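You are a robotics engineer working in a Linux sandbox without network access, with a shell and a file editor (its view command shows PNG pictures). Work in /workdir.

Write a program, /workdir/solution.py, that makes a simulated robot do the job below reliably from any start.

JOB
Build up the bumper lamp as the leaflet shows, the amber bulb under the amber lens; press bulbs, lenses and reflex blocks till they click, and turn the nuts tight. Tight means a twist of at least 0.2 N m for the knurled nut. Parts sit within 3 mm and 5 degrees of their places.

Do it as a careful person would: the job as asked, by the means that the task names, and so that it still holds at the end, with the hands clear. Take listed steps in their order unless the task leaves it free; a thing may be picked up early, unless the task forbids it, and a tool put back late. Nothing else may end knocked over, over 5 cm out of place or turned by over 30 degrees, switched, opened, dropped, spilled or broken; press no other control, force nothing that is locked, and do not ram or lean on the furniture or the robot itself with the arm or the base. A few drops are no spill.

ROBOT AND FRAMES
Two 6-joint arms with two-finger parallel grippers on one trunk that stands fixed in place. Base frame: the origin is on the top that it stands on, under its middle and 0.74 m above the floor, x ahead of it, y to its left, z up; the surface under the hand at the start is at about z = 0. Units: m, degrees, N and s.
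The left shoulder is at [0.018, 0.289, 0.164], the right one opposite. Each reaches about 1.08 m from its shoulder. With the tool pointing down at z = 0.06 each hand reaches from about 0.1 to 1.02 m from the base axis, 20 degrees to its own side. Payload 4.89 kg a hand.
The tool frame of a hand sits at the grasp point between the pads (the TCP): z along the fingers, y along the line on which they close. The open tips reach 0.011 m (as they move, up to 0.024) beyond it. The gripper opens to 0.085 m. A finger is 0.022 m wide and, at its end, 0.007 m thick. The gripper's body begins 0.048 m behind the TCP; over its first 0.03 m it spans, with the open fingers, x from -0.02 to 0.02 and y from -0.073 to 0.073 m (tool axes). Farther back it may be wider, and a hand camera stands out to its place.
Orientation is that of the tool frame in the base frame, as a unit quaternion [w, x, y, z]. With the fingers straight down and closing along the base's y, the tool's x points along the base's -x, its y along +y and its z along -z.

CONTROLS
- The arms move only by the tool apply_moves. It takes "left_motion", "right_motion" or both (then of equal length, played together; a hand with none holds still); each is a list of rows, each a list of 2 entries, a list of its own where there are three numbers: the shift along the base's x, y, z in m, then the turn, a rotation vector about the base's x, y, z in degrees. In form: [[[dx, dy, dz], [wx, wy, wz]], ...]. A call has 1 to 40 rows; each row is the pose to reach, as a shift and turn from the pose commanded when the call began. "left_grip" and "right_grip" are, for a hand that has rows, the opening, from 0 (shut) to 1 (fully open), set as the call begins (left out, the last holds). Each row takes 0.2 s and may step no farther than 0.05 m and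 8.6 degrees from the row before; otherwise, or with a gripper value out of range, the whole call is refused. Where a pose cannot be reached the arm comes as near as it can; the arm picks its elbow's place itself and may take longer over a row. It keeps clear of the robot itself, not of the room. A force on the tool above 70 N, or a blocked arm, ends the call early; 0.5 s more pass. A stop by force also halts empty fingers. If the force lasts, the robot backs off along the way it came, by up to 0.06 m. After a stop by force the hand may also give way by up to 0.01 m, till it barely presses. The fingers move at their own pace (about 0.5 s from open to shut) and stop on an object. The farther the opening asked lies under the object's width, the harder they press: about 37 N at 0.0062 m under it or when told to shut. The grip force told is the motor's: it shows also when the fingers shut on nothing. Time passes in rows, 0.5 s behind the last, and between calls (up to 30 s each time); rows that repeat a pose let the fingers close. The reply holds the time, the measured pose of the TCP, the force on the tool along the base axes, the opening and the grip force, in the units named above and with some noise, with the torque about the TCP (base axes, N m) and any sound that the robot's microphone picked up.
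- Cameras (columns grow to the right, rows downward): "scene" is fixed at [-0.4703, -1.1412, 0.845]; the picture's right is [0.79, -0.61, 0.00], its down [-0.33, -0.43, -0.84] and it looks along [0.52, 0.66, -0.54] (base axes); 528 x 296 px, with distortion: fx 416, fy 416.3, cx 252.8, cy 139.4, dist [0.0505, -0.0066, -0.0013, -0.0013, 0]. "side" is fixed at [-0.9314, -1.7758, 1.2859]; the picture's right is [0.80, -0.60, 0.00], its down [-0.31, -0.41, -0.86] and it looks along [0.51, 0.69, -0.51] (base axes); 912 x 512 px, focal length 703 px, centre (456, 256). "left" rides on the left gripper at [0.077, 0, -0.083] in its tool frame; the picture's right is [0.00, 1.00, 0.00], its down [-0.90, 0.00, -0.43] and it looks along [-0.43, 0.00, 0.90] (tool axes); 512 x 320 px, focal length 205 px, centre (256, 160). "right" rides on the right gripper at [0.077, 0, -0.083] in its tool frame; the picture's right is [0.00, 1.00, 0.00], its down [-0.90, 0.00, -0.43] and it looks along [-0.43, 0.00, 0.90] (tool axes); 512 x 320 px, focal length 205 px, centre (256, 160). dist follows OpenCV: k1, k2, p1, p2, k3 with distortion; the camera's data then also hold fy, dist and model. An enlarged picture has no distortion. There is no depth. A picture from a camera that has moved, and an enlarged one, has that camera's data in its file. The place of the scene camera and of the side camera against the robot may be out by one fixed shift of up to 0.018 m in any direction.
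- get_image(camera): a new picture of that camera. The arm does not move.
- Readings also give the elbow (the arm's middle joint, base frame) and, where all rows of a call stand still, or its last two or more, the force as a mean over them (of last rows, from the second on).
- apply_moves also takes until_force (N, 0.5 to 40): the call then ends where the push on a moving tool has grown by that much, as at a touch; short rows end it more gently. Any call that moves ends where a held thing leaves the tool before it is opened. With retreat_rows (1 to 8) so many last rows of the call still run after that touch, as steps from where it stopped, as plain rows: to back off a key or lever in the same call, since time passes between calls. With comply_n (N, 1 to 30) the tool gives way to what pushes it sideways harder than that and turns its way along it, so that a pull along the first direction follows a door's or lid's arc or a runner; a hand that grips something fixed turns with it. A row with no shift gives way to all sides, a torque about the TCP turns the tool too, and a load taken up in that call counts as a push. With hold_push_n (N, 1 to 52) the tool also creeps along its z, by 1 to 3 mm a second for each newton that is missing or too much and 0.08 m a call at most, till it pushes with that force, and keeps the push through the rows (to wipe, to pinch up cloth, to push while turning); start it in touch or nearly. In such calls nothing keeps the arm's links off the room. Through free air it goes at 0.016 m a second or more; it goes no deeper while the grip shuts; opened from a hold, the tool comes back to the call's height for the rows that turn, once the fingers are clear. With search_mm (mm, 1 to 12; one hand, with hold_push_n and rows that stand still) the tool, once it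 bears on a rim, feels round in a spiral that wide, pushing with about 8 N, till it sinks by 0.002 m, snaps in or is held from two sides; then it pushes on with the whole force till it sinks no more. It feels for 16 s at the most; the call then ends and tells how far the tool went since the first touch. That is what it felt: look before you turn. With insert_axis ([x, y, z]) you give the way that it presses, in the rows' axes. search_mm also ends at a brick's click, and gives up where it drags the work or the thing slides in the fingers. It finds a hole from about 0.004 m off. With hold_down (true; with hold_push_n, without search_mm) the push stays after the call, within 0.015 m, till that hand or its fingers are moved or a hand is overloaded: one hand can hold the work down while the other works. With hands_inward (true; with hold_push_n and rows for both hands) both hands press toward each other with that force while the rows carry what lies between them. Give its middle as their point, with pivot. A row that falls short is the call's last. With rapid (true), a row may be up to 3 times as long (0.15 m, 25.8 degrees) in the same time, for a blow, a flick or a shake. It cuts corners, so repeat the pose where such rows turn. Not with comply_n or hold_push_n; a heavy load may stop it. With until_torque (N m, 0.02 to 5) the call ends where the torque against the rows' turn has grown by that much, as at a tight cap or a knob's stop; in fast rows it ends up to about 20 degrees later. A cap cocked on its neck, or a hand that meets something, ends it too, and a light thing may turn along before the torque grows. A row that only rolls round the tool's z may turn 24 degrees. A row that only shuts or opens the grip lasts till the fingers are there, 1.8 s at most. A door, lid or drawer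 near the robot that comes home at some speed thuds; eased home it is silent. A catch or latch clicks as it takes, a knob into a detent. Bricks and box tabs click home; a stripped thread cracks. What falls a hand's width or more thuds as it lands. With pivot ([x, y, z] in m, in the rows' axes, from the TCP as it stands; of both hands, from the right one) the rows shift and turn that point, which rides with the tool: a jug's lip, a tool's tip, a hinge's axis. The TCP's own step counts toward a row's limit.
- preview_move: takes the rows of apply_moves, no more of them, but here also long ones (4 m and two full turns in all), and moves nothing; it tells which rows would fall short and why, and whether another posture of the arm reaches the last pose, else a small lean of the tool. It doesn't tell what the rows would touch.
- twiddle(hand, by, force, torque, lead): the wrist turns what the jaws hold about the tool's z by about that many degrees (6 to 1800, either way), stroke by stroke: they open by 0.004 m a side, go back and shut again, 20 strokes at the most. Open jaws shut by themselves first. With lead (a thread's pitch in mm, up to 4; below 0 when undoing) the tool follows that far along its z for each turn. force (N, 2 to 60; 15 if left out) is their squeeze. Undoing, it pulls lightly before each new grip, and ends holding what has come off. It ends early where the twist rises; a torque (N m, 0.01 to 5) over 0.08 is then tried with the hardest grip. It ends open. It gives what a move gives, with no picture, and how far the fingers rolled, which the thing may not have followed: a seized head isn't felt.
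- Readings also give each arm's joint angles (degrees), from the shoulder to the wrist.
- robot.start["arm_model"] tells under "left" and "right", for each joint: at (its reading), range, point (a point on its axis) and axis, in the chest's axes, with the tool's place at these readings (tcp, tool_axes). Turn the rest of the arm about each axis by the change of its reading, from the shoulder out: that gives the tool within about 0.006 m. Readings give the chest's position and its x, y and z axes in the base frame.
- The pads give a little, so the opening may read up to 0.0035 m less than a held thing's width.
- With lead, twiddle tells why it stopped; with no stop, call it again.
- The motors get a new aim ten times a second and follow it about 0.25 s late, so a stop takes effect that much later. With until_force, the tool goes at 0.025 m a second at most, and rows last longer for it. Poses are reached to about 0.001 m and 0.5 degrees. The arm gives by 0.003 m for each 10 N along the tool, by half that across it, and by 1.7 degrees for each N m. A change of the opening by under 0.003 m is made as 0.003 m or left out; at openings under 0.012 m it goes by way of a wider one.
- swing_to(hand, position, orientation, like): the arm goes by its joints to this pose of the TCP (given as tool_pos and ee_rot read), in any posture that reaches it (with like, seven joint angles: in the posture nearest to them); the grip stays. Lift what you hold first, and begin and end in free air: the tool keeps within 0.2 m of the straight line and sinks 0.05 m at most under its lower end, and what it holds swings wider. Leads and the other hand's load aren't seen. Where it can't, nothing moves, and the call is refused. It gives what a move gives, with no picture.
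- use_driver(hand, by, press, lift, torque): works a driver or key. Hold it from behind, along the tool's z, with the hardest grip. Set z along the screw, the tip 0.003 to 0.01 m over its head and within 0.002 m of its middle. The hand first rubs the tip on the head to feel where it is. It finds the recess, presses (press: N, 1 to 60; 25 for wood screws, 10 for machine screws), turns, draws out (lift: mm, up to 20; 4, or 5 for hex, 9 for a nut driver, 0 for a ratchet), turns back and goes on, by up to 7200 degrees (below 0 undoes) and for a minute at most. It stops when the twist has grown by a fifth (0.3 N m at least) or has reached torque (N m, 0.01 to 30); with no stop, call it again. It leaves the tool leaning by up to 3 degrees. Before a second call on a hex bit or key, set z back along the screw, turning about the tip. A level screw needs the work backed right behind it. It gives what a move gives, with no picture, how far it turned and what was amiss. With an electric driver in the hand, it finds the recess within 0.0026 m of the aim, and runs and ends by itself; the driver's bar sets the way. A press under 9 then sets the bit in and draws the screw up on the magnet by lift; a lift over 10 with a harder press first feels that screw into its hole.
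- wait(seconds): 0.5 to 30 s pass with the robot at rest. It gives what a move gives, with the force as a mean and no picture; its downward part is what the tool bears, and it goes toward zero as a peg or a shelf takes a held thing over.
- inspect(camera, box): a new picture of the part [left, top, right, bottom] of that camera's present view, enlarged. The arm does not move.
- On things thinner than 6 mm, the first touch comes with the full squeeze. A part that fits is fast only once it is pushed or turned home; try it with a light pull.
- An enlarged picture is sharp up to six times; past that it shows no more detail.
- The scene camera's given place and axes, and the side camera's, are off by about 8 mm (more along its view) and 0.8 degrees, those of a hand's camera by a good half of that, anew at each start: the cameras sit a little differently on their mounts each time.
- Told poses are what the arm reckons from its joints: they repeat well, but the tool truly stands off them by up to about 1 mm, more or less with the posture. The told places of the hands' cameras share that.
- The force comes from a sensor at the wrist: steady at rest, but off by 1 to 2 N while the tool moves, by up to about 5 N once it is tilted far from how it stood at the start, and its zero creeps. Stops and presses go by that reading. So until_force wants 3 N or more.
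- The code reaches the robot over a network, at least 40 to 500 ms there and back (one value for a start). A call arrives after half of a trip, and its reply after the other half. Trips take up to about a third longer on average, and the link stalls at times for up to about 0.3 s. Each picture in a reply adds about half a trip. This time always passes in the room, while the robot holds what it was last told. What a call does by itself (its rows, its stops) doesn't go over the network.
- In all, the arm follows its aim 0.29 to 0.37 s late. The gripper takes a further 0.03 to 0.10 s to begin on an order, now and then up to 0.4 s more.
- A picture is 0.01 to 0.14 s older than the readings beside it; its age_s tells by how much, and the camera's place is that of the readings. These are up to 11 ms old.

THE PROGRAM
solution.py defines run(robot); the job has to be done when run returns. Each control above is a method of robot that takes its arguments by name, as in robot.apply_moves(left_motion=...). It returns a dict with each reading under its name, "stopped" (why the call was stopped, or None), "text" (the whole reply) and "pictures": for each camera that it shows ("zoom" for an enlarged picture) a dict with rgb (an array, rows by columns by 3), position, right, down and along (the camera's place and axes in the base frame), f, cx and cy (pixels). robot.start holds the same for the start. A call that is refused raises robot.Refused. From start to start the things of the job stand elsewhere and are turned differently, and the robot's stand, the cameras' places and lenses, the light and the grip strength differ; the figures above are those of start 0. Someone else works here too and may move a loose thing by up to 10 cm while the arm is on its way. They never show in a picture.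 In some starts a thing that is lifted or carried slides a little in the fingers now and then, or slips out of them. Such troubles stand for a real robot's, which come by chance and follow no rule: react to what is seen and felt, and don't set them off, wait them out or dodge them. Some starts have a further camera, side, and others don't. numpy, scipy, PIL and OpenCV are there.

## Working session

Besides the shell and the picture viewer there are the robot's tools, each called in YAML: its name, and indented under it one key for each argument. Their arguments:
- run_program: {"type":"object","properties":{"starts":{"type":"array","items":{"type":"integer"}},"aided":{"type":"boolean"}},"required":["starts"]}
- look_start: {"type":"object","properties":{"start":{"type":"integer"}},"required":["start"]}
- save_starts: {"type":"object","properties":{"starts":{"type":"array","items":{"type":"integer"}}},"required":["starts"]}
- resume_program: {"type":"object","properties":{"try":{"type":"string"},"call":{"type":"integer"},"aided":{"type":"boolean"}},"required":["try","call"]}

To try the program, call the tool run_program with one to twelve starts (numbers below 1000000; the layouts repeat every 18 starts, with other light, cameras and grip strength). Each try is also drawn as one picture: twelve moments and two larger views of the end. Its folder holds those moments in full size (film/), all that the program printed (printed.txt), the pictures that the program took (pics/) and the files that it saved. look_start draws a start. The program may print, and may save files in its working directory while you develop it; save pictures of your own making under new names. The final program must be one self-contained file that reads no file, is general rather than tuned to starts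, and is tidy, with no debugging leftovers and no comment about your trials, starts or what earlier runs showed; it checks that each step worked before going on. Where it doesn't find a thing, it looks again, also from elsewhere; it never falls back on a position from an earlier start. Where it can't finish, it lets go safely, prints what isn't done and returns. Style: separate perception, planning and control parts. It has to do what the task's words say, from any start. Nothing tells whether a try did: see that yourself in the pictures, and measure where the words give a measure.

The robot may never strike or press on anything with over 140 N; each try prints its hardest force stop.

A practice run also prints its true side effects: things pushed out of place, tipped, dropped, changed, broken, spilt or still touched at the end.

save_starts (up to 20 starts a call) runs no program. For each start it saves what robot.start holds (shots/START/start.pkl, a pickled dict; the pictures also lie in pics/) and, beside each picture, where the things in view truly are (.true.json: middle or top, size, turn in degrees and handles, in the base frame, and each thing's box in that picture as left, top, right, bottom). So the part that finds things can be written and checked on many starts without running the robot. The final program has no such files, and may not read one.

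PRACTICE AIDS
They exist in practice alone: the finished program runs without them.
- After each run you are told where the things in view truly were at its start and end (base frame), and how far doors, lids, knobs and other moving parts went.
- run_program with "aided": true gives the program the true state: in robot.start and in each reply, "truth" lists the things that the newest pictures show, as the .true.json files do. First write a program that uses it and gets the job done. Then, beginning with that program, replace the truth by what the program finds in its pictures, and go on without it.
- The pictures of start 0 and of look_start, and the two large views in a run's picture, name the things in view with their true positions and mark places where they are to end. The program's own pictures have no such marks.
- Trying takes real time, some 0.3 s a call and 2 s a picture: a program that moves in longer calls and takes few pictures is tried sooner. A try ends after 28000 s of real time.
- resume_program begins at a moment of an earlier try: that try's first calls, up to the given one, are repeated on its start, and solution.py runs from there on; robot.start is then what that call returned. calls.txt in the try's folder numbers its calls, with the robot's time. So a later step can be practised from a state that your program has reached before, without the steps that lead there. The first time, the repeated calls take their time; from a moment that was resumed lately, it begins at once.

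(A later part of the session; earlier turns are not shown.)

run_program:
  starts: [712,713,714,715,716,717,718,719,720,721,722,723]

```text
start 712: the program ran to its end; ended at 1674 s after 531 calls; force stops 0; side effects: none; picture: runs/048_start712/film.png
truly, at the start (base frame, m): chrome reflector middle [0.173, 0.36, 0.01], turned 83.0 degrees; chrome reflector middle [0.418, 0.077, 0.01], turned -37.0 degrees; chrome reflector middle [0.205, 0.104, 0.01], turned 152.0 degrees; lamp bezel middle [0.428, -0.166, 0.012], turned -94.0 degrees; amber bulb middle [0.061, 0.163, 0.01], turned 178.0 degrees; clear bulb middle [0.142, 0.011, 0.01], turned 48.0 degrees; clear bulb middle [0.398, 0.224, 0.01], turned 142.0 degrees; amber lamp lens middle [0.28, -0.418, 0.022], turned -107.0 degrees; red lamp lens middle [0.104, -0.217, 0.022], turned 110.0 degrees; white lamp lens middle [0.4, -0.528, 0.022], turned 34.0 degrees; red reflex block middle [0.154, -0.534, 0.013], turned -90.0 degrees; red reflex block middle [0.288, -0.545, 0.013], turned 0.0 degrees; knurled nut middle [0.516, -0.469, 0.008], turned 31.0 degrees; knurled nut middle [0.223, -0.603, 0.008], turned -97.0 degrees; leaflet middle [0.604, -0.055, 0.133], turned -91.0 degrees; bezel rest middle [0.385, -0.155, 0.006], turned -93.0 degrees
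truly, at the end (base frame, m): chrome reflector middle [0.25, -0.086, 0.034], turned 90.0 degrees; chrome reflector middle [0.25, -0.151, 0.034], turned 90.0 degrees; lamp bezel middle [0.25, -0.149, 0.036], turned -90.0 degrees; clear bulb middle [0.25, -0.214, 0.049], turned 91.0 degrees; clear bulb middle [0.25, -0.15, 0.049], turned 89.0 degrees; amber lamp lens middle [0.25, -0.086, 0.051], turned -90.0 degrees; red lamp lens middle [0.25, -0.15, 0.051], turned 90.0 degrees; white lamp lens middle [0.25, -0.214, 0.051], turned 90.0 degrees; red reflex block middle [0.25, -0.041, 0.037], turned 90.0 degrees; red reflex block middle [0.25, -0.259, 0.037], turned -90.0 degrees; knurled nut middle [0.25, -0.3, 0.049], turned -98.0 degrees; knurled nut middle [0.25, 0.0, 0.05], turned -169.0 degrees
While fitting the clear bulb: the clear bulb is not where it was.
The lamp is built up.

start 713: the program ran to its end; ended at 81 s after 32 calls; force stops 0; side effects: none; picture: runs/048_start713/film.png
truly, at the start (base frame, m): chrome reflector middle [0.356, 0.137, 0.01], turned -55.0 degrees; chrome reflector middle [0.196, 0.266, 0.01], turned 69.0 degrees; chrome reflector middle [0.194, 0.151, 0.01], turned -113.0 degrees; lamp bezel middle [0.336, -0.113, 0.018], turned -88.0 degrees; amber bulb middle [0.12, 0.18, 0.01], turned -141.0 degrees; clear bulb middle [0.406, 0.341, 0.01], turned -58.0 degrees; clear bulb middle [0.447, 0.249, 0.01], turned -149.0 degrees; amber lamp lens middle [0.105, -0.545, 0.022], turned -164.0 degrees; red lamp lens middle [0.342, -0.436, 0.022], turned -114.0 degrees; white lamp lens middle [0.334, -0.612, 0.022], turned -2.0 degrees; red reflex block middle [0.228, -0.446, 0.013], turned 96.0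 degrees; red reflex block middle [0.062, -0.236, 0.013], turned 135.0 degrees; knurled nut middle [0.431, -0.428, 0.008], turned 24.0 degrees; knurled nut middle [0.075, -0.608, 0.008], turned -11.0 degrees; leaflet middle [0.541, -0.14, 0.133], turned -96.0 degrees; bezel rest middle [0.336, -0.113, 0.006], turned -88.0 degrees
truly, at the end (base frame, m): chrome reflector middle [0.356, 0.137, 0.01], turned -55.0 degrees; chrome reflector middle [0.196, 0.266, 0.01], turned 69.0 degrees; chrome reflector middle [0.194, 0.151, 0.01], turned -113.0 degrees; lamp bezel middle [0.336, -0.113, 0.018], turned -88.0 degrees; amber bulb middle [0.12, 0.18, 0.01], turned -141.0 degrees; clear bulb middle [0.406, 0.341, 0.01], turned -58.0 degrees; clear bulb middle [0.447, 0.249, 0.01], turned -149.0 degrees; amber lamp lens middle [0.105, -0.545, 0.022], turned -164.0 degrees; red lamp lens middle [0.342, -0.436, 0.022], turned -114.0 degrees; white lamp lens middle [0.334, -0.612, 0.022], turned -2.0 degrees; red reflex block middle [0.062, -0.236, 0.013], turned 135.0 degrees; knurled nut middle [0.431, -0.428, 0.008], turned 24.0 degrees; knurled nut middle [0.075, -0.608, 0.008], turned -11.0 degrees
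Stopped: the right camera could not be calibrated. Not fitted: everything.

start 714: the program ran to its end; ended at 1409 s after 469 calls; force stops 0; side effects: none; picture: runs/048_start714/film.png
truly, at the start (base frame, m): chrome reflector middle [0.401, 0.346, 0.01], turned 134.0 degrees; chrome reflector middle [0.393, 0.495, 0.01], turned 121.0 degrees; chrome reflector middle [0.229, 0.512, 0.01], turned 92.0 degrees; lamp bezel middle [0.34, -0.012, 0.015], turned 93.0 degrees; amber bulb middle [0.399, 0.221, 0.01], turned -13.0 degrees; clear bulb middle [0.185, 0.351, 0.01], turned -157.0 degrees; clear bulb middle [0.339, 0.233, 0.01], turned -178.0 degrees; amber lamp lens middle [0.425, -0.126, 0.022], turned -94.0 degrees; red lamp lens middle [0.113, 0.089, 0.022], turned 85.0 degrees; white lamp lens middle [0.129, -0.157, 0.022], turned 29.0 degrees; red reflex block middle [0.442, 0.076, 0.013], turned -25.0 degrees; red reflex block middle [0.077, -0.254, 0.013], turned -85.0 degrees; knurled nut middle [0.432, -0.281, 0.008], turned 173.0 degrees; knurled nut middle [0.36, -0.299, 0.008], turned 160.0 degrees; leaflet middle [0.587, 0.025, 0.133], turned -89.0 degrees; spray can middle [0.665, 0.61, 0.1], turned -96.0 degrees
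truly, at the end (base frame, m): chrome reflector middle [0.25, -0.014, 0.034], turned 90.0 degrees; chrome reflector middle [0.251, 0.05, 0.034], turned 90.0 degrees; chrome reflector middle [0.25, 0.115, 0.034], turned -90.0 degrees; lamp bezel middle [0.25, 0.05, 0.036], turned 90.0 degrees; amber bulb middle [0.25, 0.114, 0.049], turned 90.0 degrees; clear bulb middle [0.25, -0.014, 0.049], turned 91.0 degrees; amber lamp lens middle [0.25, 0.114, 0.051], turned -90.0 degrees; red lamp lens middle [0.25, 0.05, 0.051], turned 90.0 degrees; white lamp lens middle [0.25, -0.014, 0.051], turned 90.0 degrees; red reflex block middle [0.25, -0.059, 0.037], turned 90.0 degrees; red reflex block middle [0.25, 0.159, 0.037], turned -89.0 degrees; knurled nut middle [0.25, 0.2, 0.05], turned -129.0 degrees; knurled nut middle [0.25, -0.1, 0.05], turned -145.0 degrees
While fitting the white lens: the white lens is not where it was.
The lamp is built up.

start 715: the program ran to its end; ended at 1594 s after 506 calls; force stops 0; side effects: none; picture: runs/048_start715/film.png
truly, at the start (base frame, m): chrome reflector middle [0.404, 0.259, 0.01], turned 7.0 degrees; chrome reflector middle [0.116, 0.3, 0.01], turned 79.0 degrees; chrome reflector middle [0.128, -0.049, 0.01], turned 8.0 degrees; lamp bezel middle [0.394, -0.044, 0.015], turned -86.0 degrees; amber bulb middle [0.38, 0.378, 0.01], turned -4.0 degrees; clear bulb middle [0.164, 0.181, 0.01], turned -20.0 degrees; clear bulb middle [0.118, 0.029, 0.01], turned -41.0 degrees; amber lamp lens middle [0.352, -0.486, 0.022], turned 96.0 degrees; red lamp lens middle [0.21, -0.504, 0.022], turned -41.0 degrees; white lamp lens middle [0.283, -0.36, 0.022], turned 127.0 degrees; red reflex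 block middle [0.093, -0.132, 0.013], turned -51.0 degrees; red reflex block middle [0.34, -0.27, 0.013], turned -115.0 degrees; knurled nut middle [0.33, -0.636, 0.008], turned 50.0 degrees; knurled nut middle [0.462, -0.516, 0.008], turned -26.0 degrees; leaflet middle [0.59, -0.071, 0.133], turned -89.0 degrees; bezel rest middle [0.37, -0.1, 0.006], turned -90.0 degrees
truly, at the end (base frame, m): chrome reflector middle [0.25, -0.1, 0.034], turned -90.0 degrees; chrome reflector middle [0.25, -0.036, 0.034], turned 90.0 degrees; chrome reflector middle [0.25, -0.164, 0.034], turned -90.0 degrees; lamp bezel middle [0.25, -0.099, 0.036], turned -90.0 degrees; amber bulb middle [0.25, -0.036, 0.049], turned 90.0 degrees; clear bulb middle [0.25, -0.164, 0.049], turned 90.0 degrees; clear bulb middle [0.25, -0.1, 0.049], turned 90.0 degrees; amber lamp lens middle [0.25, -0.036, 0.051], turned 90.0 degrees; red lamp lens middle [0.25, -0.1, 0.051], turned 90.0 degrees; white lamp lens middle [0.25, -0.164, 0.051], turned -90.0 degrees; red reflex block middle [0.25, 0.009, 0.037], turned -90.0 degrees; red reflex block middle [0.25, -0.209, 0.037], turned 90.0 degrees; knurled nut middle [0.25, 0.05, 0.049], turned -106.0 degrees; knurled nut middle [0.25, -0.25, 0.05], turned -153.0 degrees
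While fitting the reflex block: the reflex block is not where it was.
While fitting the nut: the right hand lost what it held.
While fitting the nut: the nut slipped out of the fingers.
While fitting the nut: the right hand lost what it held.
While fitting the nut: the nut slipped out of the fingers.
The lamp is built up.

start 716: the program ran to its end; ended at 1485 s after 501 calls; force stops 0; side effects: none; picture: runs/048_start716/film.png
truly, at the start (base frame, m): chrome reflector middle [0.22, 0.29, 0.01], turned -57.0 degrees; chrome reflector middle [0.251, 0.411, 0.01], turned 56.0 degrees; chrome reflector middle [0.387, 0.335, 0.01], turned 151.0 degrees; lamp bezel middle [0.323, -0.108, 0.017], turned 94.0 degrees; amber bulb middle [0.346, 0.248, 0.01], turned 114.0 degrees; clear bulb middle [0.113, 0.147, 0.01], turned 168.0 degrees; clear bulb middle [0.399, 0.129, 0.01], turned -114.0 degrees; amber lamp lens middle [0.162, -0.534, 0.022], turned 150.0 degrees; red lamp lens middle [0.31, -0.332, 0.022], turned -60.0 degrees; white lamp lens middle [0.293, -0.497, 0.022], turned -92.0 degrees; red reflex block middle [0.226, -0.344, 0.013], turned -63.0 degrees; red reflex block middle [0.033, -0.299, 0.013], turned -111.0 degrees; knurled nut middle [0.291, -0.407, 0.008], turned -52.0 degrees; knurled nut middle [0.43, -0.47, 0.008], turned -45.0 degrees; leaflet middle [0.548, -0.076, 0.133], turned -88.0 degrees; bezel rest middle [0.37, -0.05, 0.006], turned -90.0 degrees
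truly, at the end (base frame, m): chrome reflector middle [0.25, -0.114, 0.034], turned 90.0 degrees; chrome reflector middle [0.25, 0.013, 0.034], turned 90.0 degrees; chrome reflector middle [0.251, -0.05, 0.034], turned 90.0 degrees; lamp bezel middle [0.25, -0.05, 0.036], turned 90.0 degrees; amber bulb middle [0.25, 0.014, 0.049], turned 91.0 degrees; clear bulb middle [0.25, -0.05, 0.049], turned 89.0 degrees; clear bulb middle [0.25, -0.114, 0.049], turned 91.0 degrees; amber lamp lens middle [0.25, 0.014, 0.051], turned 90.0 degrees; red lamp lens middle [0.25, -0.05, 0.051], turned -90.0 degrees; white lamp lens middle [0.25, -0.114, 0.051], turned -90.0 degrees; red reflex block middle [0.25, -0.159, 0.037], turned 91.0 degrees; red reflex block middle [0.25, 0.059, 0.037], turned 90.0 degrees; knurled nut middle [0.25, -0.2, 0.05], turned 96.0 degrees; knurled nut middle [0.25, 0.1, 0.049], turned -117.0 degrees
The lamp is built up.

start 717: the program ran to its end; ended at 1582 s after 549 calls; force stops 0; side effects: none; picture: runs/048_start717/film.png
truly, at the start (base frame, m): chrome reflector middle [0.103, -0.061, 0.01], turned -131.0 degrees; chrome reflector middle [0.152, -0.229, 0.01], turned -114.0 degrees; chrome reflector middle [0.175, 0.085, 0.01], turned -147.0 degrees; lamp bezel middle [0.349, -0.209, 0.018], turned -90.0 degrees; amber bulb middle [0.38, 0.002, 0.01], turned 127.0 degrees; clear bulb middle [0.223, 0.23, 0.01], turned 68.0 degrees; clear bulb middle [0.372, 0.232, 0.01], turned 28.0 degrees; amber lamp lens middle [0.465, -0.632, 0.022], turned 94.0 degrees; red lamp lens middle [0.199, -0.532, 0.022], turned -134.0 degrees; white lamp lens middle [0.254, -0.762, 0.022], turned -134.0 degrees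; red reflex block middle [0.387, -0.542, 0.013], turned -102.0 degrees; red reflex block middle [0.101, -0.704, 0.013], turned -70.0 degrees; knurled nut middle [0.298, -0.662, 0.008], turned -114.0 degrees; knurled nut middle [0.094, -0.639, 0.008], turned 108.0 degrees; leaflet middle [0.569, -0.209, 0.133], turned -79.0 degrees; bulb stand middle [0.315, 0.07, 0.008], turned -90.0 degrees
truly, at the end (base frame, m): chrome reflector middle [0.25, -0.186, 0.034], turned -90.0 degrees; chrome reflector middle [0.25, -0.251, 0.034], turned -90.0 degrees; lamp bezel middle [0.25, -0.251, 0.036], turned -90.0 degrees; clear bulb middle [0.25, -0.314, 0.049], turned 90.0 degrees; amber lamp lens middle [0.25, -0.186, 0.051], turned 90.0 degrees; red lamp lens middle [0.25, -0.25, 0.051], turned -90.0 degrees; white lamp lens middle [0.25, -0.314, 0.051], turned 90.0 degrees; red reflex block middle [0.25, -0.359, 0.037], turned -90.0 degrees; red reflex block middle [0.25, -0.141, 0.037], turned 90.0 degrees; knurled nut middle [0.25, -0.4, 0.05], turned 123.0 degrees; knurled nut middle [0.25, -0.1, 0.049], turned 161.0 degrees
While fitting the nut: the right hand lost what it held.
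While fitting the nut: the nut slipped out of the fingers.
The lamp is built up.

start 718: the program ran to its end; ended at 1446 s after 451 calls; force stops 0; side effects: none; picture: runs/048_start718/film.png
truly, at the start (base frame, m): chrome reflector middle [0.258, 0.351, 0.01], turned 95.0 degrees; chrome reflector middle [0.408, 0.391, 0.01], turned -137.0 degrees; chrome reflector middle [0.069, 0.253, 0.01], turned -90.0 degrees; lamp bezel middle [0.357, 0.015, 0.018], turned 75.0 degrees; amber bulb middle [0.138, 0.204, 0.01], turned -27.0 degrees; clear bulb middle [0.146, 0.058, 0.01], turned 107.0 degrees; clear bulb middle [0.326, 0.296, 0.012], turned -34.0 degrees; amber lamp lens middle [0.353, -0.453, 0.022], turned 2.0 degrees; red lamp lens middle [0.374, -0.286, 0.022], turned 172.0 degrees; white lamp lens middle [0.01, -0.168, 0.022], turned -30.0 degrees; red reflex block middle [0.097, -0.202, 0.013], turned 69.0 degrees; red reflex block middle [0.174, -0.221, 0.013], turned -60.0 degrees; knurled nut middle [0.14, -0.02, 0.008], turned 32.0 degrees; knurled nut middle [0.322, -0.2, 0.008], turned 33.0 degrees; leaflet middle [0.591, 0.011, 0.133], turned -82.0 degrees; spray can middle [0.665, 0.61, 0.1], turned -96.0 degrees
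truly, at the end (base frame, m): chrome reflector middle [0.25, 0.05, 0.034], turned -90.0 degrees; chrome reflector middle [0.251, 0.114, 0.034], turned 90.0 degrees; chrome reflector middle [0.25, -0.014, 0.034], turned 90.0 degrees; lamp bezel middle [0.25, 0.049, 0.036], turned 90.0 degrees; amber bulb middle [0.25, 0.114, 0.049], turned -91.0 degrees; clear bulb middle [0.25, -0.014, 0.049], turned -92.0 degrees; clear bulb middle [0.25, 0.05, 0.049], turned 89.0 degrees; amber lamp lens middle [0.25, 0.114, 0.051], turned 90.0 degrees; red lamp lens middle [0.25, 0.05, 0.051], turned -90.0 degrees; white lamp lens middle [0.25, -0.014, 0.051], turned 90.0 degrees; red reflex block middle [0.25, 0.159, 0.037], turned 91.0 degrees; red reflex block middle [0.25, -0.059, 0.037], turned 90.0 degrees; knurled nut middle [0.25, -0.1, 0.05], turned 87.0 degrees; knurled nut middle [0.25, 0.2, 0.049], turned 74.0 degrees
The lamp is built up.

start 719: the program ran to its end; ended at 1468 s after 481 calls; force stops 0; side effects: none; picture: runs/048_start719/film.png
truly, at the start (base frame, m): chrome reflector middle [0.215, 0.163, 0.01], turned -131.0 degrees; chrome reflector middle [0.386, 0.374, 0.01], turned 20.0 degrees; chrome reflector middle [0.056, 0.293, 0.01], turned 101.0 degrees; lamp bezel middle [0.399, -0.112, 0.018], turned -85.0 degrees; amber bulb middle [0.494, 0.125, 0.01], turned 117.0 degrees; clear bulb middle [0.31, 0.056, 0.01], turned 142.0 degrees; clear bulb middle [0.114, 0.186, 0.01], turned 0.0 degrees; amber lamp lens middle [0.398, -0.552, 0.022], turned 159.0 degrees; red lamp lens middle [0.263, -0.339, 0.022], turned 14.0 degrees; white lamp lens middle [0.056, -0.167, 0.022], turned 27.0 degrees; red reflex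 block middle [0.423, -0.358, 0.013], turned 45.0 degrees; red reflex block middle [0.227, -0.594, 0.013], turned 4.0 degrees; knurled nut middle [0.374, -0.416, 0.008], turned -16.0 degrees; knurled nut middle [0.268, -0.426, 0.008], turned 84.0 degrees; parts box middle [0.645, -0.62, 0.05], turned -86.0 degrees; leaflet middle [0.611, -0.179, 0.133], turned -93.0 degrees
truly, at the end (base frame, m): chrome reflector middle [0.25, -0.165, 0.034], turned -90.0 degrees; chrome reflector middle [0.25, -0.1, 0.034], turned 90.0 degrees; chrome reflector middle [0.251, -0.035, 0.034], turned 90.0 degrees; lamp bezel middle [0.25, -0.099, 0.036], turned -90.0 degrees; clear bulb middle [0.25, -0.164, 0.049], turned 90.0 degrees; clear bulb middle [0.25, -0.1, 0.049], turned 90.0 degrees; amber lamp lens middle [0.25, -0.036, 0.051], turned 90.0 degrees; red lamp lens middle [0.25, -0.1, 0.051], turned -90.0 degrees; white lamp lens middle [0.25, -0.164, 0.051], turned 90.0 degrees; red reflex block middle [0.25, -0.209, 0.037], turned 91.0 degrees; red reflex block middle [0.25, 0.009, 0.037], turned 90.0 degrees; knurled nut middle [0.25, 0.05, 0.049], turned -148.0 degrees; knurled nut middle [0.25, -0.25, 0.049], turned -169.0 degrees
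While fitting the reflector: the reflector is not where it was.
The lamp is built up.

start 720: the program ran to its end; ended at 1443 s after 510 calls; force stops 0; side effects: none; picture: runs/048_start720/film.png
truly, at the start (base frame, m): chrome reflector middle [0.157, 0.263, 0.01], turned -166.0 degrees; chrome reflector middle [0.08, 0.103, 0.01], turned -142.0 degrees; chrome reflector middle [0.413, 0.12, 0.01], turned 53.0 degrees; lamp bezel middle [0.401, -0.132, 0.015], turned 93.0 degrees; amber bulb middle [0.123, 0.023, 0.01], turned -84.0 degrees; clear bulb middle [0.092, -0.191, 0.01], turned 85.0 degrees; clear bulb middle [0.397, 0.294, 0.01], turned -18.0 degrees; amber lamp lens middle [0.261, -0.672, 0.022], turned 151.0 degrees; red lamp lens middle [0.451, -0.424, 0.022], turned 88.0 degrees; white lamp lens middle [0.089, -0.272, 0.022], turned -62.0 degrees; red reflex block middle [0.493, -0.612, 0.013], turned 158.0 degrees; red reflex block middle [0.062, -0.575, 0.013], turned -34.0 degrees; knurled nut middle [0.29, -0.399, 0.008], turned 87.0 degrees; knurled nut middle [0.262, -0.556, 0.008], turned 104.0 degrees; leaflet middle [0.607, -0.153, 0.133], turned -87.0 degrees; bulb stand middle [0.315, 0.17, 0.008], turned -90.0 degrees
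truly, at the end (base frame, m): chrome reflector middle [0.25, -0.087, 0.034], turned -90.0 degrees; chrome reflector middle [0.25, -0.214, 0.034], turned 90.0 degrees; chrome reflector middle [0.25, -0.151, 0.034], turned -90.0 degrees; lamp bezel middle [0.25, -0.149, 0.036], turned 90.0 degrees; amber bulb middle [0.25, -0.086, 0.049], turned 92.0 degrees; clear bulb middle [0.25, -0.15, 0.049], turned 90.0 degrees; amber lamp lens middle [0.25, -0.086, 0.051], turned 90.0 degrees; red lamp lens middle [0.25, -0.15, 0.051], turned 90.0 degrees; white lamp lens middle [0.25, -0.214, 0.051], turned 90.0 degrees; red reflex block middle [0.25, -0.259, 0.037], turned -90.0 degrees; red reflex block middle [0.25, -0.041, 0.037], turned -90.0 degrees; knurled nut middle [0.25, -0.3, 0.049], turned 12.0 degrees; knurled nut middle [0.25, 0.0, 0.049], turned 38.0 degrees
The lamp is built up.

start 721: the program ran to its end; ended at 1615 s after 499 calls; force stops 0; side effects: none; picture: runs/048_start721/film.png
truly, at the start (base frame, m): chrome reflector middle [0.133, 0.24, 0.01], turned 3.0 degrees; chrome reflector middle [0.437, 0.401, 0.01], turned 136.0 degrees; chrome reflector middle [0.179, 0.464, 0.01], turned 152.0 degrees; lamp bezel middle [0.415, -0.031, 0.012], turned 81.0 degrees; amber bulb middle [0.376, 0.315, 0.01], turned 174.0 degrees; clear bulb middle [0.251, 0.583, 0.01], turned -114.0 degrees; clear bulb middle [0.376, 0.493, 0.01], turned 22.0 degrees; amber lamp lens middle [0.281, -0.327, 0.022], turned 22.0 degrees; red lamp lens middle [0.088, 0.119, 0.022], turned -172.0 degrees; white lamp lens middle [0.396, -0.271, 0.022], turned 116.0 degrees; red reflex block middle [0.296, -0.107, 0.013], turned 64.0 degrees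; red reflex block middle [0.183, -0.121, 0.013], turned 49.0 degrees; knurled nut middle [0.192, -0.059, 0.008], turned -108.0 degrees; knurled nut middle [0.092, -0.215, 0.008], turned 31.0 degrees; leaflet middle [0.592, 0.077, 0.133], turned -88.0 degrees; spray can middle [0.665, 0.71, 0.1], turned -96.0 degrees
truly, at the end (base frame, m): chrome reflector middle [0.25, 0.085, 0.034], turned 90.0 degrees; chrome reflector middle [0.25, 0.15, 0.034], turned 90.0 degrees; chrome reflector middle [0.25, 0.214, 0.034], turned 90.0 degrees; lamp bezel middle [0.25, 0.149, 0.036], turned 90.0 degrees; amber bulb middle [0.25, 0.214, 0.049], turned -91.0 degrees; clear bulb middle [0.25, 0.15, 0.049], turned -87.0 degrees; clear bulb middle [0.25, 0.086, 0.049], turned -92.0 degrees; amber lamp lens middle [0.25, 0.214, 0.051], turned -90.0 degrees; red lamp lens middle [0.25, 0.15, 0.051], turned 90.0 degrees; white lamp lens middle [0.25, 0.086, 0.051], turned -90.0 degrees; red reflex block middle [0.25, 0.041, 0.037], turned 90.0 degrees; red reflex block middle [0.25, 0.259, 0.037], turned 90.0 degrees; knurled nut middle [0.25, 0.0, 0.05], turned 72.0 degrees; knurled nut middle [0.25, 0.3, 0.05], turned 86.0 degrees
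While fitting the reflector: the right arm fell short by 0.021 m.
The lamp is built up.

start 722: the program ran to its end; ended at 1546 s after 551 calls; force stops 0; side effects: none; picture: runs/048_start722/film.png
truly, at the start (base frame, m): chrome reflector middle [0.216, 0.586, 0.01], turned 56.0 degrees; chrome reflector middle [0.1, 0.716, 0.01], turned -55.0 degrees; chrome reflector middle [0.401, 0.621, 0.01], turned 117.0 degrees; lamp bezel middle [0.399, 0.208, 0.018], turned -104.0 degrees; amber bulb middle [0.424, 0.416, 0.01], turned -15.0 degrees; clear bulb middle [0.143, 0.582, 0.01], turned -48.0 degrees; clear bulb middle [0.396, 0.728, 0.01], turned -17.0 degrees; amber lamp lens middle [0.202, -0.169, 0.022], turned -170.0 degrees; red lamp lens middle [0.412, -0.138, 0.022], turned -84.0 degrees; white lamp lens middle [0.143, 0.234, 0.022], turned -124.0 degrees; red reflex block middle [0.262, -0.08, 0.013], turned 123.0 degrees; red reflex block middle [0.097, 0.05, 0.013], turned 65.0 degrees; knurled nut middle [0.32, -0.051, 0.008], turned 78.0 degrees; knurled nut middle [0.256, -0.297, 0.008], turned -154.0 degrees; bezel rest middle [0.399, 0.208, 0.006], turned -104.0 degrees; leaflet middle [0.598, 0.298, 0.133], turned -91.0 degrees
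truly, at the end (base frame, m): chrome reflector middle [0.25, 0.315, 0.034], turned 90.0 degrees; chrome reflector middle [0.251, 0.25, 0.034], turned -90.0 degrees; chrome reflector middle [0.25, 0.186, 0.034], turned 91.0 degrees; lamp bezel middle [0.25, 0.249, 0.036], turned 90.0 degrees; amber bulb middle [0.25, 0.314, 0.049], turned -90.0 degrees; clear bulb middle [0.25, 0.25, 0.049], turned -90.0 degrees; clear bulb middle [0.25, 0.186, 0.049], turned -90.0 degrees; amber lamp lens middle [0.25, 0.314, 0.051], turned -90.0 degrees; red lamp lens middle [0.25, 0.25, 0.051], turned -90.0 degrees; white lamp lens middle [0.25, 0.186, 0.051], turned -90.0 degrees; red reflex block middle [0.25, 0.141, 0.037], turned -90.0 degrees; red reflex block middle [0.25, 0.359, 0.037], turned 90.0 degrees; knurled nut middle [0.25, 0.1, 0.05], turned 16.0 degrees; knurled nut middle [0.25, 0.4, 0.049], turned -69.0 degrees
The lamp is built up.

start 723: the program ran to its end; ended at 1525 s after 482 calls; force stops 0; side effects: none; picture: runs/048_start723/film.png
truly, at the start (base frame, m): chrome reflector middle [0.435, 0.647, 0.01], turned 13.0 degrees; chrome reflector middle [0.254, 0.727, 0.01], turned -81.0 degrees; chrome reflector middle [0.396, 0.502, 0.01], turned 20.0 degrees; lamp bezel middle [0.37, 0.25, 0.018], turned -90.0 degrees; amber bulb middle [0.319, 0.461, 0.01], turned 167.0 degrees; clear bulb middle [0.22, 0.529, 0.01], turned -76.0 degrees; clear bulb middle [0.332, 0.694, 0.01], turned -131.0 degrees; amber lamp lens middle [0.337, -0.154, 0.022], turned 156.0 degrees; red lamp lens middle [0.238, -0.048, 0.022], turned 72.0 degrees; white lamp lens middle [0.021, -0.193, 0.022], turned -81.0 degrees; red reflex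 block middle [0.265, -0.254, 0.013], turned 46.0 degrees; red reflex block middle [0.328, -0.03, 0.013], turned -86.0 degrees; knurled nut middle [0.44, 0.031, 0.008], turned -35.0 degrees; knurled nut middle [0.25, 0.027, 0.008], turned -6.0 degrees; leaflet middle [0.592, 0.18, 0.133], turned -96.0 degrees; bezel rest middle [0.37, 0.25, 0.006], turned -90.0 degrees
truly, at the end (base frame, m): chrome reflector middle [0.25, 0.249, 0.034], turned 90.0 degrees; chrome reflector middle [0.25, 0.315, 0.034], turned -90.0 degrees; chrome reflector middle [0.25, 0.186, 0.034], turned -90.0 degrees; lamp bezel middle [0.25, 0.251, 0.036], turned 90.0 degrees; amber bulb middle [0.25, 0.314, 0.049], turned -90.0 degrees; clear bulb middle [0.25, 0.25, 0.049], turned -89.0 degrees; clear bulb middle [0.25, 0.186, 0.049], turned -90.0 degrees; amber lamp lens middle [0.25, 0.314, 0.051], turned 90.0 degrees; red lamp lens middle [0.25, 0.25, 0.051], turned -90.0 degrees; white lamp lens middle [0.25, 0.186, 0.051], turned -90.0 degrees; red reflex block middle [0.25, 0.359, 0.037], turned 90.0 degrees; red reflex block middle [0.25, 0.141, 0.037], turned 89.0 degrees; knurled nut middle [0.25, 0.4, 0.049], turned 74.0 degrees; knurled nut middle [0.25, 0.1, 0.05], turned 142.0 degrees
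The lamp is built up.
```

```bash
cd /workdir; cp -r src src_048; ls runs | tail -30; cat runs/048_start713/log.txt | head -80; ls runs/048_start713 runs/048_start713/pics
```

```text
041_start0
042_start631
043_start631
044_start628
045_start628
046_start631
047_start700
047_start701
047_start702
047_start703
047_start704
047_start705
047_start706
047_start707
047_start708
047_start709
047_start710
047_start711
048_start712
048_start713
048_start714
048_start715
048_start716
048_start717
048_start718
048_start719
048_start720
048_start721
048_start722
048_start723
  87 #32 END
runs/048_start713:
calls.txt
film
film.png
kept.pkl
log.txt
pics
printed.txt
replies.txt
solution.py

runs/048_start713/pics:
000_left.json
000_left.png
000_right.json
000_right.png
000_scene.json
000_scene.png
000_side.json
000_side.png
006_left.json
006_left.png
008_left.json
008_left.png
011_left.json
011_left.png
014_left.json
014_left.png
016_left.json
016_left.png
021_right.json
021_right.png
023_right.json
023_right.png
026_right.json
026_right.png
028_right.json
028_right.png
031_right.json
031_right.png
034_zoom.json
034_zoom.png
036_zoom.json
036_zoom.png
039_zoom.json
039_zoom.png
```

```bash
cd /workdir; cat src/70_scout.py
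```

```text
# ======================================================================================
# Control: looking about
# ======================================================================================

SURVEY_POSES = (((0.36, 0.14, 0.34, 0, 30), (0.42, 0.16, 0.34, 0, -3), (0.42, 0.56, 0.34, 0, -3),
                 (0.36, 0.62, 0.34, 0, 30), (0.22, 0.82, 0.33, 70, 22)),
                ((0.3, -0.05, 0.34, -30, 28), (0.36, 0.36, 0.34, -20, 15), (0.36, 0.76, 0.33, -30, 20),
                 (0.08, 0.8, 0.3, 80, 25)))
ACROSS_POSES = ((0.2, -0.28, 0.34, 0, 10), (0.36, -0.28, 0.34, 30, 20), (0.44, -0.36, 0.34, -120, -30))
HOUSING_VIEWS = ((0, 0), (0, 32), (55, 22), (-55, 22), (90, 35), (-90, 35), (0, -20), (30, 30), (-30, 30),
                 (120, 25), (-120, 25))
ALL_ROUND = [(yaw, pitch) for pitch in (22, 8, 35) for yaw in (0, 35, -35, 70, -70, 110, -110, 150, -150)]
PLAIN_FACE, PATTERNED_FACE = 0.0025, 0.012


def views_unlike(sights):
    """The directions to look from, those first that differ from the earlier lines of sight."""
    def likeness(direction):
        other = turn(Z, direction[0])[:3, :3] @ turn(Y, -direction[1])[:3, :3] @ -Z
        return -min([30] + [angle_between(other, sight) for sight in sights])

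    return sorted(ALL_ROUND, key=likeness)


class Scout:
    """Looks about with the hands' cameras and keeps the world up to date."""

    def __init__(self, rig):
        self.rig, self.world = rig, rig.world

    def wide_pictures(self, stations):
        """Wide pictures from those of the (arm, tool pose) stations that can be reached."""
        pictures = []
        for arm, tool in sorted(stations, key=lambda s: -gap_between(s[0].tool, s[0].waiting_pose)[0]):
            try:
                self.rig.travel(arm, tool, grip=FULL_OPENING)
            except Trouble:
                continue
            pictures.append(self.rig.picture(arm))
        return pictures

    def survey_pictures(self, poses):
        arms = self.rig.seeing_arms
        poses += ACROSS_POSES * (len(arms) == 1)
        return self.wide_pictures([(arm, arm.mirrored(*values)) for arm in arms for values in poses])

    def explore(self):
        """Finds the housing and the leaflet, calibrates the cameras, then finds all the rest."""
        world, pictures = self.world, []
        if not self.rig.seeing_arms:
            raise Trouble("neither hand's camera shows anything")
        for poses in SURVEY_POSES:
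            pictures += self.survey_pictures(poses)
            survey = Survey(pictures, world.bench())
            fits = [survey.find(kind, []) for kind in (HOUSING, LEAFLET)]
            if all(fit and fit.score > 0.4 for fit in fits):
                break
        else:
            raise Trouble("the housing or the leaflet was not found")
        world.housing, leaflet = Thing(HOUSING, fits[0].pose), Thing(LEAFLET, fits[1].pose)
        world.things = [world.housing, leaflet]
        world.unexplored = world.unexplored[1:] + [world.low_stock()]
        for arm in self.rig.seeing_arms[::-1]:
            self.calibrate(arm)
        for picture in pictures:
            picture.pose = picture.told @ self.rig.arm_of(picture).camera_fix
        survey = Survey(pictures, world.bench())
        closer = survey.find(LEAFLET, [world.housing])
        if closer and closer.score > 0.3:
            leaflet.pose = closer.pose
        for kind in (BEZEL,) + PROPS:
            self.add_large(survey, kind)
        self.identify(survey)
        world.unexplored = [] if world.loose(PARTS_BOX) else [world.low_stock()]
        world.first_pictures, world.first_things = pictures, [Thing(thing.kind, thing.pose) for thing in world.things]

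    def add_large(self, survey, kind):
        fit = survey.find(kind, self.world.things, [0.004, 0.004, 0.004, 2, 6, 5] if kind is BEZEL else ON_BENCH)
        note(kind.name, fit and (round(fit.score, 2), to_step(fit.pose)))
        if fit and fit.score > 0.3:
            self.world.things.append(Thing(kind, fit.pose))

    def calibrate(self, arm):
        housing, pictures = self.world.housing, []
        points = carry(housing.pose, rectangle(0.11, 0.045, 0.03))
        for tool in self.rig.viewpoints(arm, points, 0.24, HOUSING_VIEWS, [housing]):
            self.rig.travel(arm, tool)
            pictures.append(self.rig.picture(arm, carry(housing.pose, corners([0.125, 0.055, 0.015], 0.02 * Z))))
            if len(pictures) >= 6:
                fix, at, agreeing = camera_fix(pictures, housing.pose)
                note("calibration", arm.hand, to_step(fix), to_step(at), agreeing)
                keep("calibration", pictures)
                if agreeing >= 5:
                    arm.camera_fix, arm.housing, housing.pose = fix, at, at
                    for picture in pictures:
                        picture.pose = picture.told @ fix
                    self.world.bay_colours = strip_colours(pictures, at)
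                    note(self.world.bay_colours)
                    return
        raise Trouble(f"the {arm.hand} camera could not be calibrated")

    def go_and_see(self, points, distance, directions=ALL_ROUND, without=(), arms=None, share=0.85):
        """Takes a camera to where it shows that share of the points. Tells whether it got there."""
        middle = np.mean(points, axis=0)
        for arm in arms or sorted(self.rig.seeing_arms, key=lambda arm: np.linalg.norm(arm.tool[:2, 3] - middle[:2])):
            for tool in itertools.islice(self.rig.viewpoints(arm, points, distance, directions, without, share), 3):
                try:
                    self.rig.travel(arm, tool, grip=FULL_OPENING)
                    return True
                except Trouble:
                    continue
        return False

    def get_in_sight(self, spot, distance, directions):
        """Takes a camera to where it shows a spot: well if it can, else in part, else from afar."""
        points, flatter = spot + ring(0.012, 0.008, 8), [(yaw, pitch + 15) for yaw, pitch in directions]
        return (self.go_and_see(points, distance, directions)
                or self.go_and_see(points, distance, directions, share=0.45)
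                or self.go_and_see(points, 1.4 * distance, flatter, share=0.45))

    def identify(self, survey, centre=None):
        """Looks closely at the survey's spots, or at those round a centre, until no part is missing."""
        world, visited = self.world, []
        if BEZEL in world.missing():
            self.add_large(survey, BEZEL)
        while set(world.missing()) - {BEZEL}:
            spots = [spot for spot in survey.spots(world.things)
                     if not world.in_stock(spot) and all(np.linalg.norm(spot - other) > 0.015 for other in visited)
                     and (centre is None or np.linalg.norm(spot - centre) < 0.16)][:len(world.missing()) + 4]
            if not spots:
                return
            visited.append(next((spot for spot in spots if self.sees_well(spot)), spots[0]))
            self.examine(visited[-1])

    def sees_well(self, spot):
        arm = self.rig.working
        view = self.rig.view(arm, arm.joints)
        return (arm.sees and angle_between(view.eye - spot, Z) < 42 and arm.opening > FULL_OPENING - 0.005
                and view.shows(spot + ring(0.04, 0.01, 8), self.world.things).mean() > 0.9)

    def examine(self, spot, sought=None):
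        """Notes the part that lies at a spot. Where one look leaves doubt, or a kind is sought, it looks again."""
        world, pictures, guesses, best = self.world, [], [], None
        for distance, enough in ((0.32, 0.65), (0.25, 0.52), (0.25, 0.48)):
            directions = views_unlike([spot - picture.eye for picture in pictures])
            in_view = not pictures and self.sees_well(spot)
            if not in_view and not self.get_in_sight(spot, distance, directions):
                break
            pictures.append(self.rig.picture(self.rig.working, spot + corners([0.048, 0.048, 0.015])))
            find = recognise(pictures[-1], spot, world.small_kinds(), world.things, world.bench())
            note("spot", spot, find and (find.thing.kind.name, find.likeness, find.seen, find.thing.pose))
            keep("spot", pictures[-1:], spot=spot, sought=sought and sought.name, known=[(t.kind.name, t.pose) for t in world.things])
            if find and find.likeness > 0.33:
                guesses.append(find)
            if not guesses and not sought:
                return
            best = find if len(pictures) == 1 else cross_checked(guesses, pictures, world.things, world.bench())
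            note("cross", len(pictures), best and (best.thing.kind.name, best.likeness, best.seen, best.thing.pose))
            if best and best.seen > 0.75 and best.likeness > enough:
                return world.add(best.thing)
            if best and (best.likeness > 0.5 or not sought):
                spot = best.thing.at
        if len(pictures) > 1:
            kind = sought or likeliest(guesses).thing.kind
            best = likeliest([best, recognise_fallen(pictures, spot, kind, world.things, world.bench())])
        note("fallen", best and (best.thing.kind.name, best.likeness, best.seen, best.thing.pose))
        if best and best.likeness > 0.5:
            world.add(best.thing)
        elif guesses:
            world.unclear.append(spot)

    def find_again(self, thing, seat):
        """Looks for a part that is not where it was thought to be: near there first, then everywhere."""
        world, kind = self.world, thing.kind
        world.things.remove(thing)
        centre = on_top(thing.at, world.things, 0.005) + 0.012 * Z
        on_stud = Thing(NUT, raised(seat.poses(world.housing.pose)[0], THREAD_TURNS * THREAD_PITCH * MM))
        if kind is BEZEL:
            self.find_bezel(thing.pose)
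        elif kind is NUT and self.get_in_sight(on_stud.at, 0.25, ALL_ROUND) and self.is_seated(on_stud):
            world.add(on_stud)
        elif self.go_and_see(centre + ring(0.03, 0.02, 8), 0.36):
            self.identify(Survey([self.rig.picture(self.rig.working)], world.bench()), centre)
        self.search_changes(kind, centre)
        self.search_bench(kind)

    def find_bezel(self, last):
        """Looks for the bezel round its last pose and, unless it plainly lies there, all over the bench."""
        fit = self.bezel_near(last)
        if fit.merit < 0.8:
            rough = Survey(self.survey_pictures(SURVEY_POSES[0]), self.world.bench()).find(BEZEL, self.world.things)
            fit = best_fit([fit, self.bezel_near(rough.pose)]) if rough else fit
        if fit.merit > 0.4:
            self.world.add(Thing(BEZEL, fit.pose))

    def bezel_near(self, at):
        centre, pictures = on_top(at[:3, 3], self.world.things) + 0.012 * Z, []
        for _ in range(3):
            directions = views_unlike([centre - picture.eye for picture in pictures])
            if self.go_and_see(centre + ring(0.06, 0.04, 8), 0.36, directions):
                pictures.append(self.rig.picture(self.rig.working))
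        fit = fallen_bezel(pictures, at, self.world.things) if pictures else Fit(at)
        keep("bezel", pictures, last=at, known=[(t.kind.name, t.pose) for t in self.world.things])
        note("fallen bezel", (fit.score, fit.seen, fit.pose))
        return fit

    def search_changes(self, kind, centre):
        """Takes the first wide pictures anew, those nearest to a place first, and looks where they have changed."""
        world, pictures, visited = self.world, [], []
        if kind is BEZEL or kind not in world.missing():
            return
        order = sorted(world.first_pictures, key=lambda p: angle_between(centre - p.eye, p.pose[:3, 2] - Z)
                       + 40 * (1 - p.shows(centre + ring(0.05, 0, 12)).mean()))
        for group in (order[:3], order[3:]):
            pictures += self.wide_pictures([(self.rig.arm_of(picture), picture.tool) for picture in group])
            earlier = [min(order, key=lambda old: np.dot(gap_between(old.pose, p.pose), [1, 0.01])) for p in pictures]
            spots = Survey(pictures, world.bench()).new_spots(kind, world.things, earlier, world.first_things)
            note("changes", spots)
            keep("change", pictures + earlier, kind=kind.name, centre=centre, known=[(t.kind.name, t.pose) for t in world.things], then=[(t.kind.name, t.pose) for t in world.first_things])
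            for spot in sorted(spots, key=lambda spot: np.linalg.norm(spot - centre))[:1] + spots[:3] + [centre]:
                if not world.in_stock(spot) and all(np.linalg.norm(spot - other) > 0.012 for other in visited):
                    visited.append(spot)
                    self.examine(spot, kind)
                if kind not in world.missing():
                    return

    def search_bench(self, kind):
        pictures = []
        for poses in SURVEY_POSES:
            if kind in self.world.missing():
                pictures += self.survey_pictures(poses)
                self.identify(Survey(pictures, self.world.bench()))

    def find_top(self, thing):
        """Tells a part's top from its bottom by the pattern on it, and turns its pose to match."""
        ripples = {}
        for end in (1, -1):
            facing = end * thing.pose[:3, 2]
            if facing[2] < -0.5 or ripples.get(1, 0) > PATTERNED_FACE:
                continue
            yaw = np.degrees(np.arctan2(-facing[1], -facing[0]))
            sideways = [(yaw + side, pitch) for side in (0, 25, -25, 45, -45) for pitch in (45, 35)]
            face = face_points(thing, end, 0.008).reshape(-1, 3)
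            if self.go_and_see(face, 0.2, ALL_ROUND if facing[2] > 0.5 else sideways, [thing]):
                picture = self.rig.picture(self.rig.working, thing.corners(0.012))
                self.refit(thing, picture)
                ripples[end] = ripple(picture, thing, end)
                note("ripple", thing.kind.name, end, ripples[end])
                keep("end", [picture], kind=thing.kind.name, at=thing.pose, e=end)
        if ripples.get(-1, PLAIN_FACE) > ripples.get(1, PLAIN_FACE):
            thing.pose = thing.pose @ turn(Y, 180)
        thing.top_known = bool(ripples)

    def side_pictures(self, thing, arm):
        """A picture of a lying bulb from its side, if the arm can get one."""
        heading = np.degrees(np.arctan2(thing.pose[1, 2], thing.pose[0, 2]))
        directions = [(heading + side + off, pitch) for pitch in (48, 35) for off in (0, 25, -25) for side in (90, -90)]
        found = self.go_and_see(thing.skin()[::20], 0.18, directions, [thing], [arm])
        return [self.rig.picture(arm, thing.corners(0.012))] if found else []

    def refit(self, thing, picture, earlier=()):
        """Takes the pose of a loose part from a new picture, and from earlier ones where they agree with it."""
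        kind, others = thing.kind, self.world.others(thing)
        fit = settled_fit(kind, thing.pose, [picture], others)
        if fit.merit < 0.65:
            poses = [nudge(thing.pose, np.r_[0, 0, 0, yaw * Z]) for yaw in range(-15, 16, 5)]
            starts = scan_edges(kind.shape, poses, level_grid(0.01, 0.0015), [picture], [picture.open_pixels()], 2)
            fit = best_fit([fit] + [settled_fit(kind, at, [picture], others) for at in starts])
        keep("refit", [picture], kind=thing.kind.name, at=fit.pose, start=thing.pose, known=[(t.kind.name, t.pose) for t in others])
        note("refit", thing.kind.name, fit.score, fit.seen, step_between(thing.pose, fit.pose))
        if kind.pattern and fit.merit < 0.8:  # lenses and reflex blocks are nearly square from one side
            other = best_fit([flat_fit(kind, fit.pose @ turn(Y, side), [picture], others) for side in (90, -90)])
            if other.merit > max(0.7, fit.merit + 0.15):
                thing.pose, thing.top_known = other.pose, False
                raise Trouble(f"the {kind.name} lies otherwise than it seemed")
        if fit.merit < 0.42:
            raise Lost(thing, "is not where it was")
        if earlier:
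            joint = settled_fit(kind, fit.pose, [*earlier, picture], others)
            keep("side", earlier, kind=thing.kind.name, at=joint.pose, start=fit.pose, known=[(t.kind.name, t.pose) for t in others])
            note("joint", joint.score, joint.seen, step_between(fit.pose, joint.pose))
            fit = joint if joint.merit > fit.merit - 0.2 else fit
        thing.pose = fit.pose

    def is_seated(self, thing):
        """Tells by a picture whether a part stands in its seat."""
        arm = self.rig.working
        home = self.rig.as_seen_by(arm, thing.pose)
        picture = self.rig.picture(arm, thing.corners(0.012))
        others = [other for other in self.world.others(thing) if other.fitted or other.kind is HOUSING]
        shape = NUT_TOP if thing.kind is NUT else thing.kind.shape.in_any_light()
        fit = fit_edges(shape, home, [picture], [0.0015, 0.0015, 0.002, 3, 3, 3], 3 * MM, others)
        keep("seated", [picture], kind=thing.kind.name, at=fit.pose, start=home, known=[(t.kind.name, t.pose) for t in others])
        note("seated", fit.score, fit.seen, step_between(home, fit.pose))
        far, angle = gap_between(home, fit.pose)
        return fit.score > 0.4 and far < 0.007 and angle < 8

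    def check_seat(self, thing):
        if not self.is_seated(thing):
            raise Lost(thing, "does not stand in its seat")

    def look_over(self):
        """Makes sure from above that the outer parts of the finished lamp still stand in their seats."""
        lamp = [self.world.housing] + [thing for thing in self.world.things if thing.fitted]
        outer = [thing for thing in lamp if thing.kind not in (HOUSING, REFLECTOR, *BULBS)]
        directions = [(yaw, pitch) for pitch in (0, 12, 25) for yaw in (0, 25, -25, 60, -60)]
        if self.go_and_see(np.array([thing.at for thing in outer]), 0.28, directions, lamp):
            for thing in outer:
                self.check_seat(thing)
```

```bash
cd /workdir; cat runs/048_start713/printed.txt | head -30; cut -c1-220 runs/048_start713/calls.txt | head -50; ls -la runs/048_start713
```

```text
Stopped: the right camera could not be calibrated. Not fitted: everything.
1 1.2 s apply_moves
2 2.7 s apply_moves
3 8.1 s apply_moves
4 10.3 s apply_moves
5 10.7 s get_image
6 12.9 s apply_moves
7 13.2 s get_image
8 16.6 s apply_moves
9 16.9 s get_image
10 19.1 s apply_moves
11 19.5 s get_image
12 22.8 s apply_moves
13 23.2 s get_image
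14 26.9 s apply_moves
15 34.3 s apply_moves
16 34.6 s get_image
17 36.9 s apply_moves
18 37.3 s get_image
19 40.6 s apply_moves
20 40.9 s get_image
21 43.1 s apply_moves
22 43.5 s get_image
23 46.8 s apply_moves
24 47.2 s get_image
25 62.6 s apply_moves
26 63.1 s inspect
27 64.9 s apply_moves
28 65.3 s inspect
29 69.8 s apply_moves
30 70.2 s inspect
31 76.4 s apply_moves
32 81.1 s apply_moves
total 1468
drwxr-xr-x   4 agent agent    4096 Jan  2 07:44 .
drwxr-xr-x 165 agent agent    4096 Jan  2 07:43 ..
-rw-r--r--   1 agent agent     660 Jan  1  1970 calls.txt
drwxr-xr-x   2 agent agent    4096 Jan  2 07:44 film
-rw-r--r--   1 agent agent 1302896 Jan  1  1970 film.png
-rw-r--r--   1 agent agent       5 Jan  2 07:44 kept.pkl
-rw-r--r--   1 agent agent      13 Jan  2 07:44 log.txt
drwxr-xr-x   2 agent agent    4096 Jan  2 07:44 pics
-rw-r--r--   1 agent agent      75 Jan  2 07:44 printed.txt
-rw-r--r--   1 agent agent   16866 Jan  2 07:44 replies.txt
-rw-r--r--   1 agent agent  139674 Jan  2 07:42 solution.py
```

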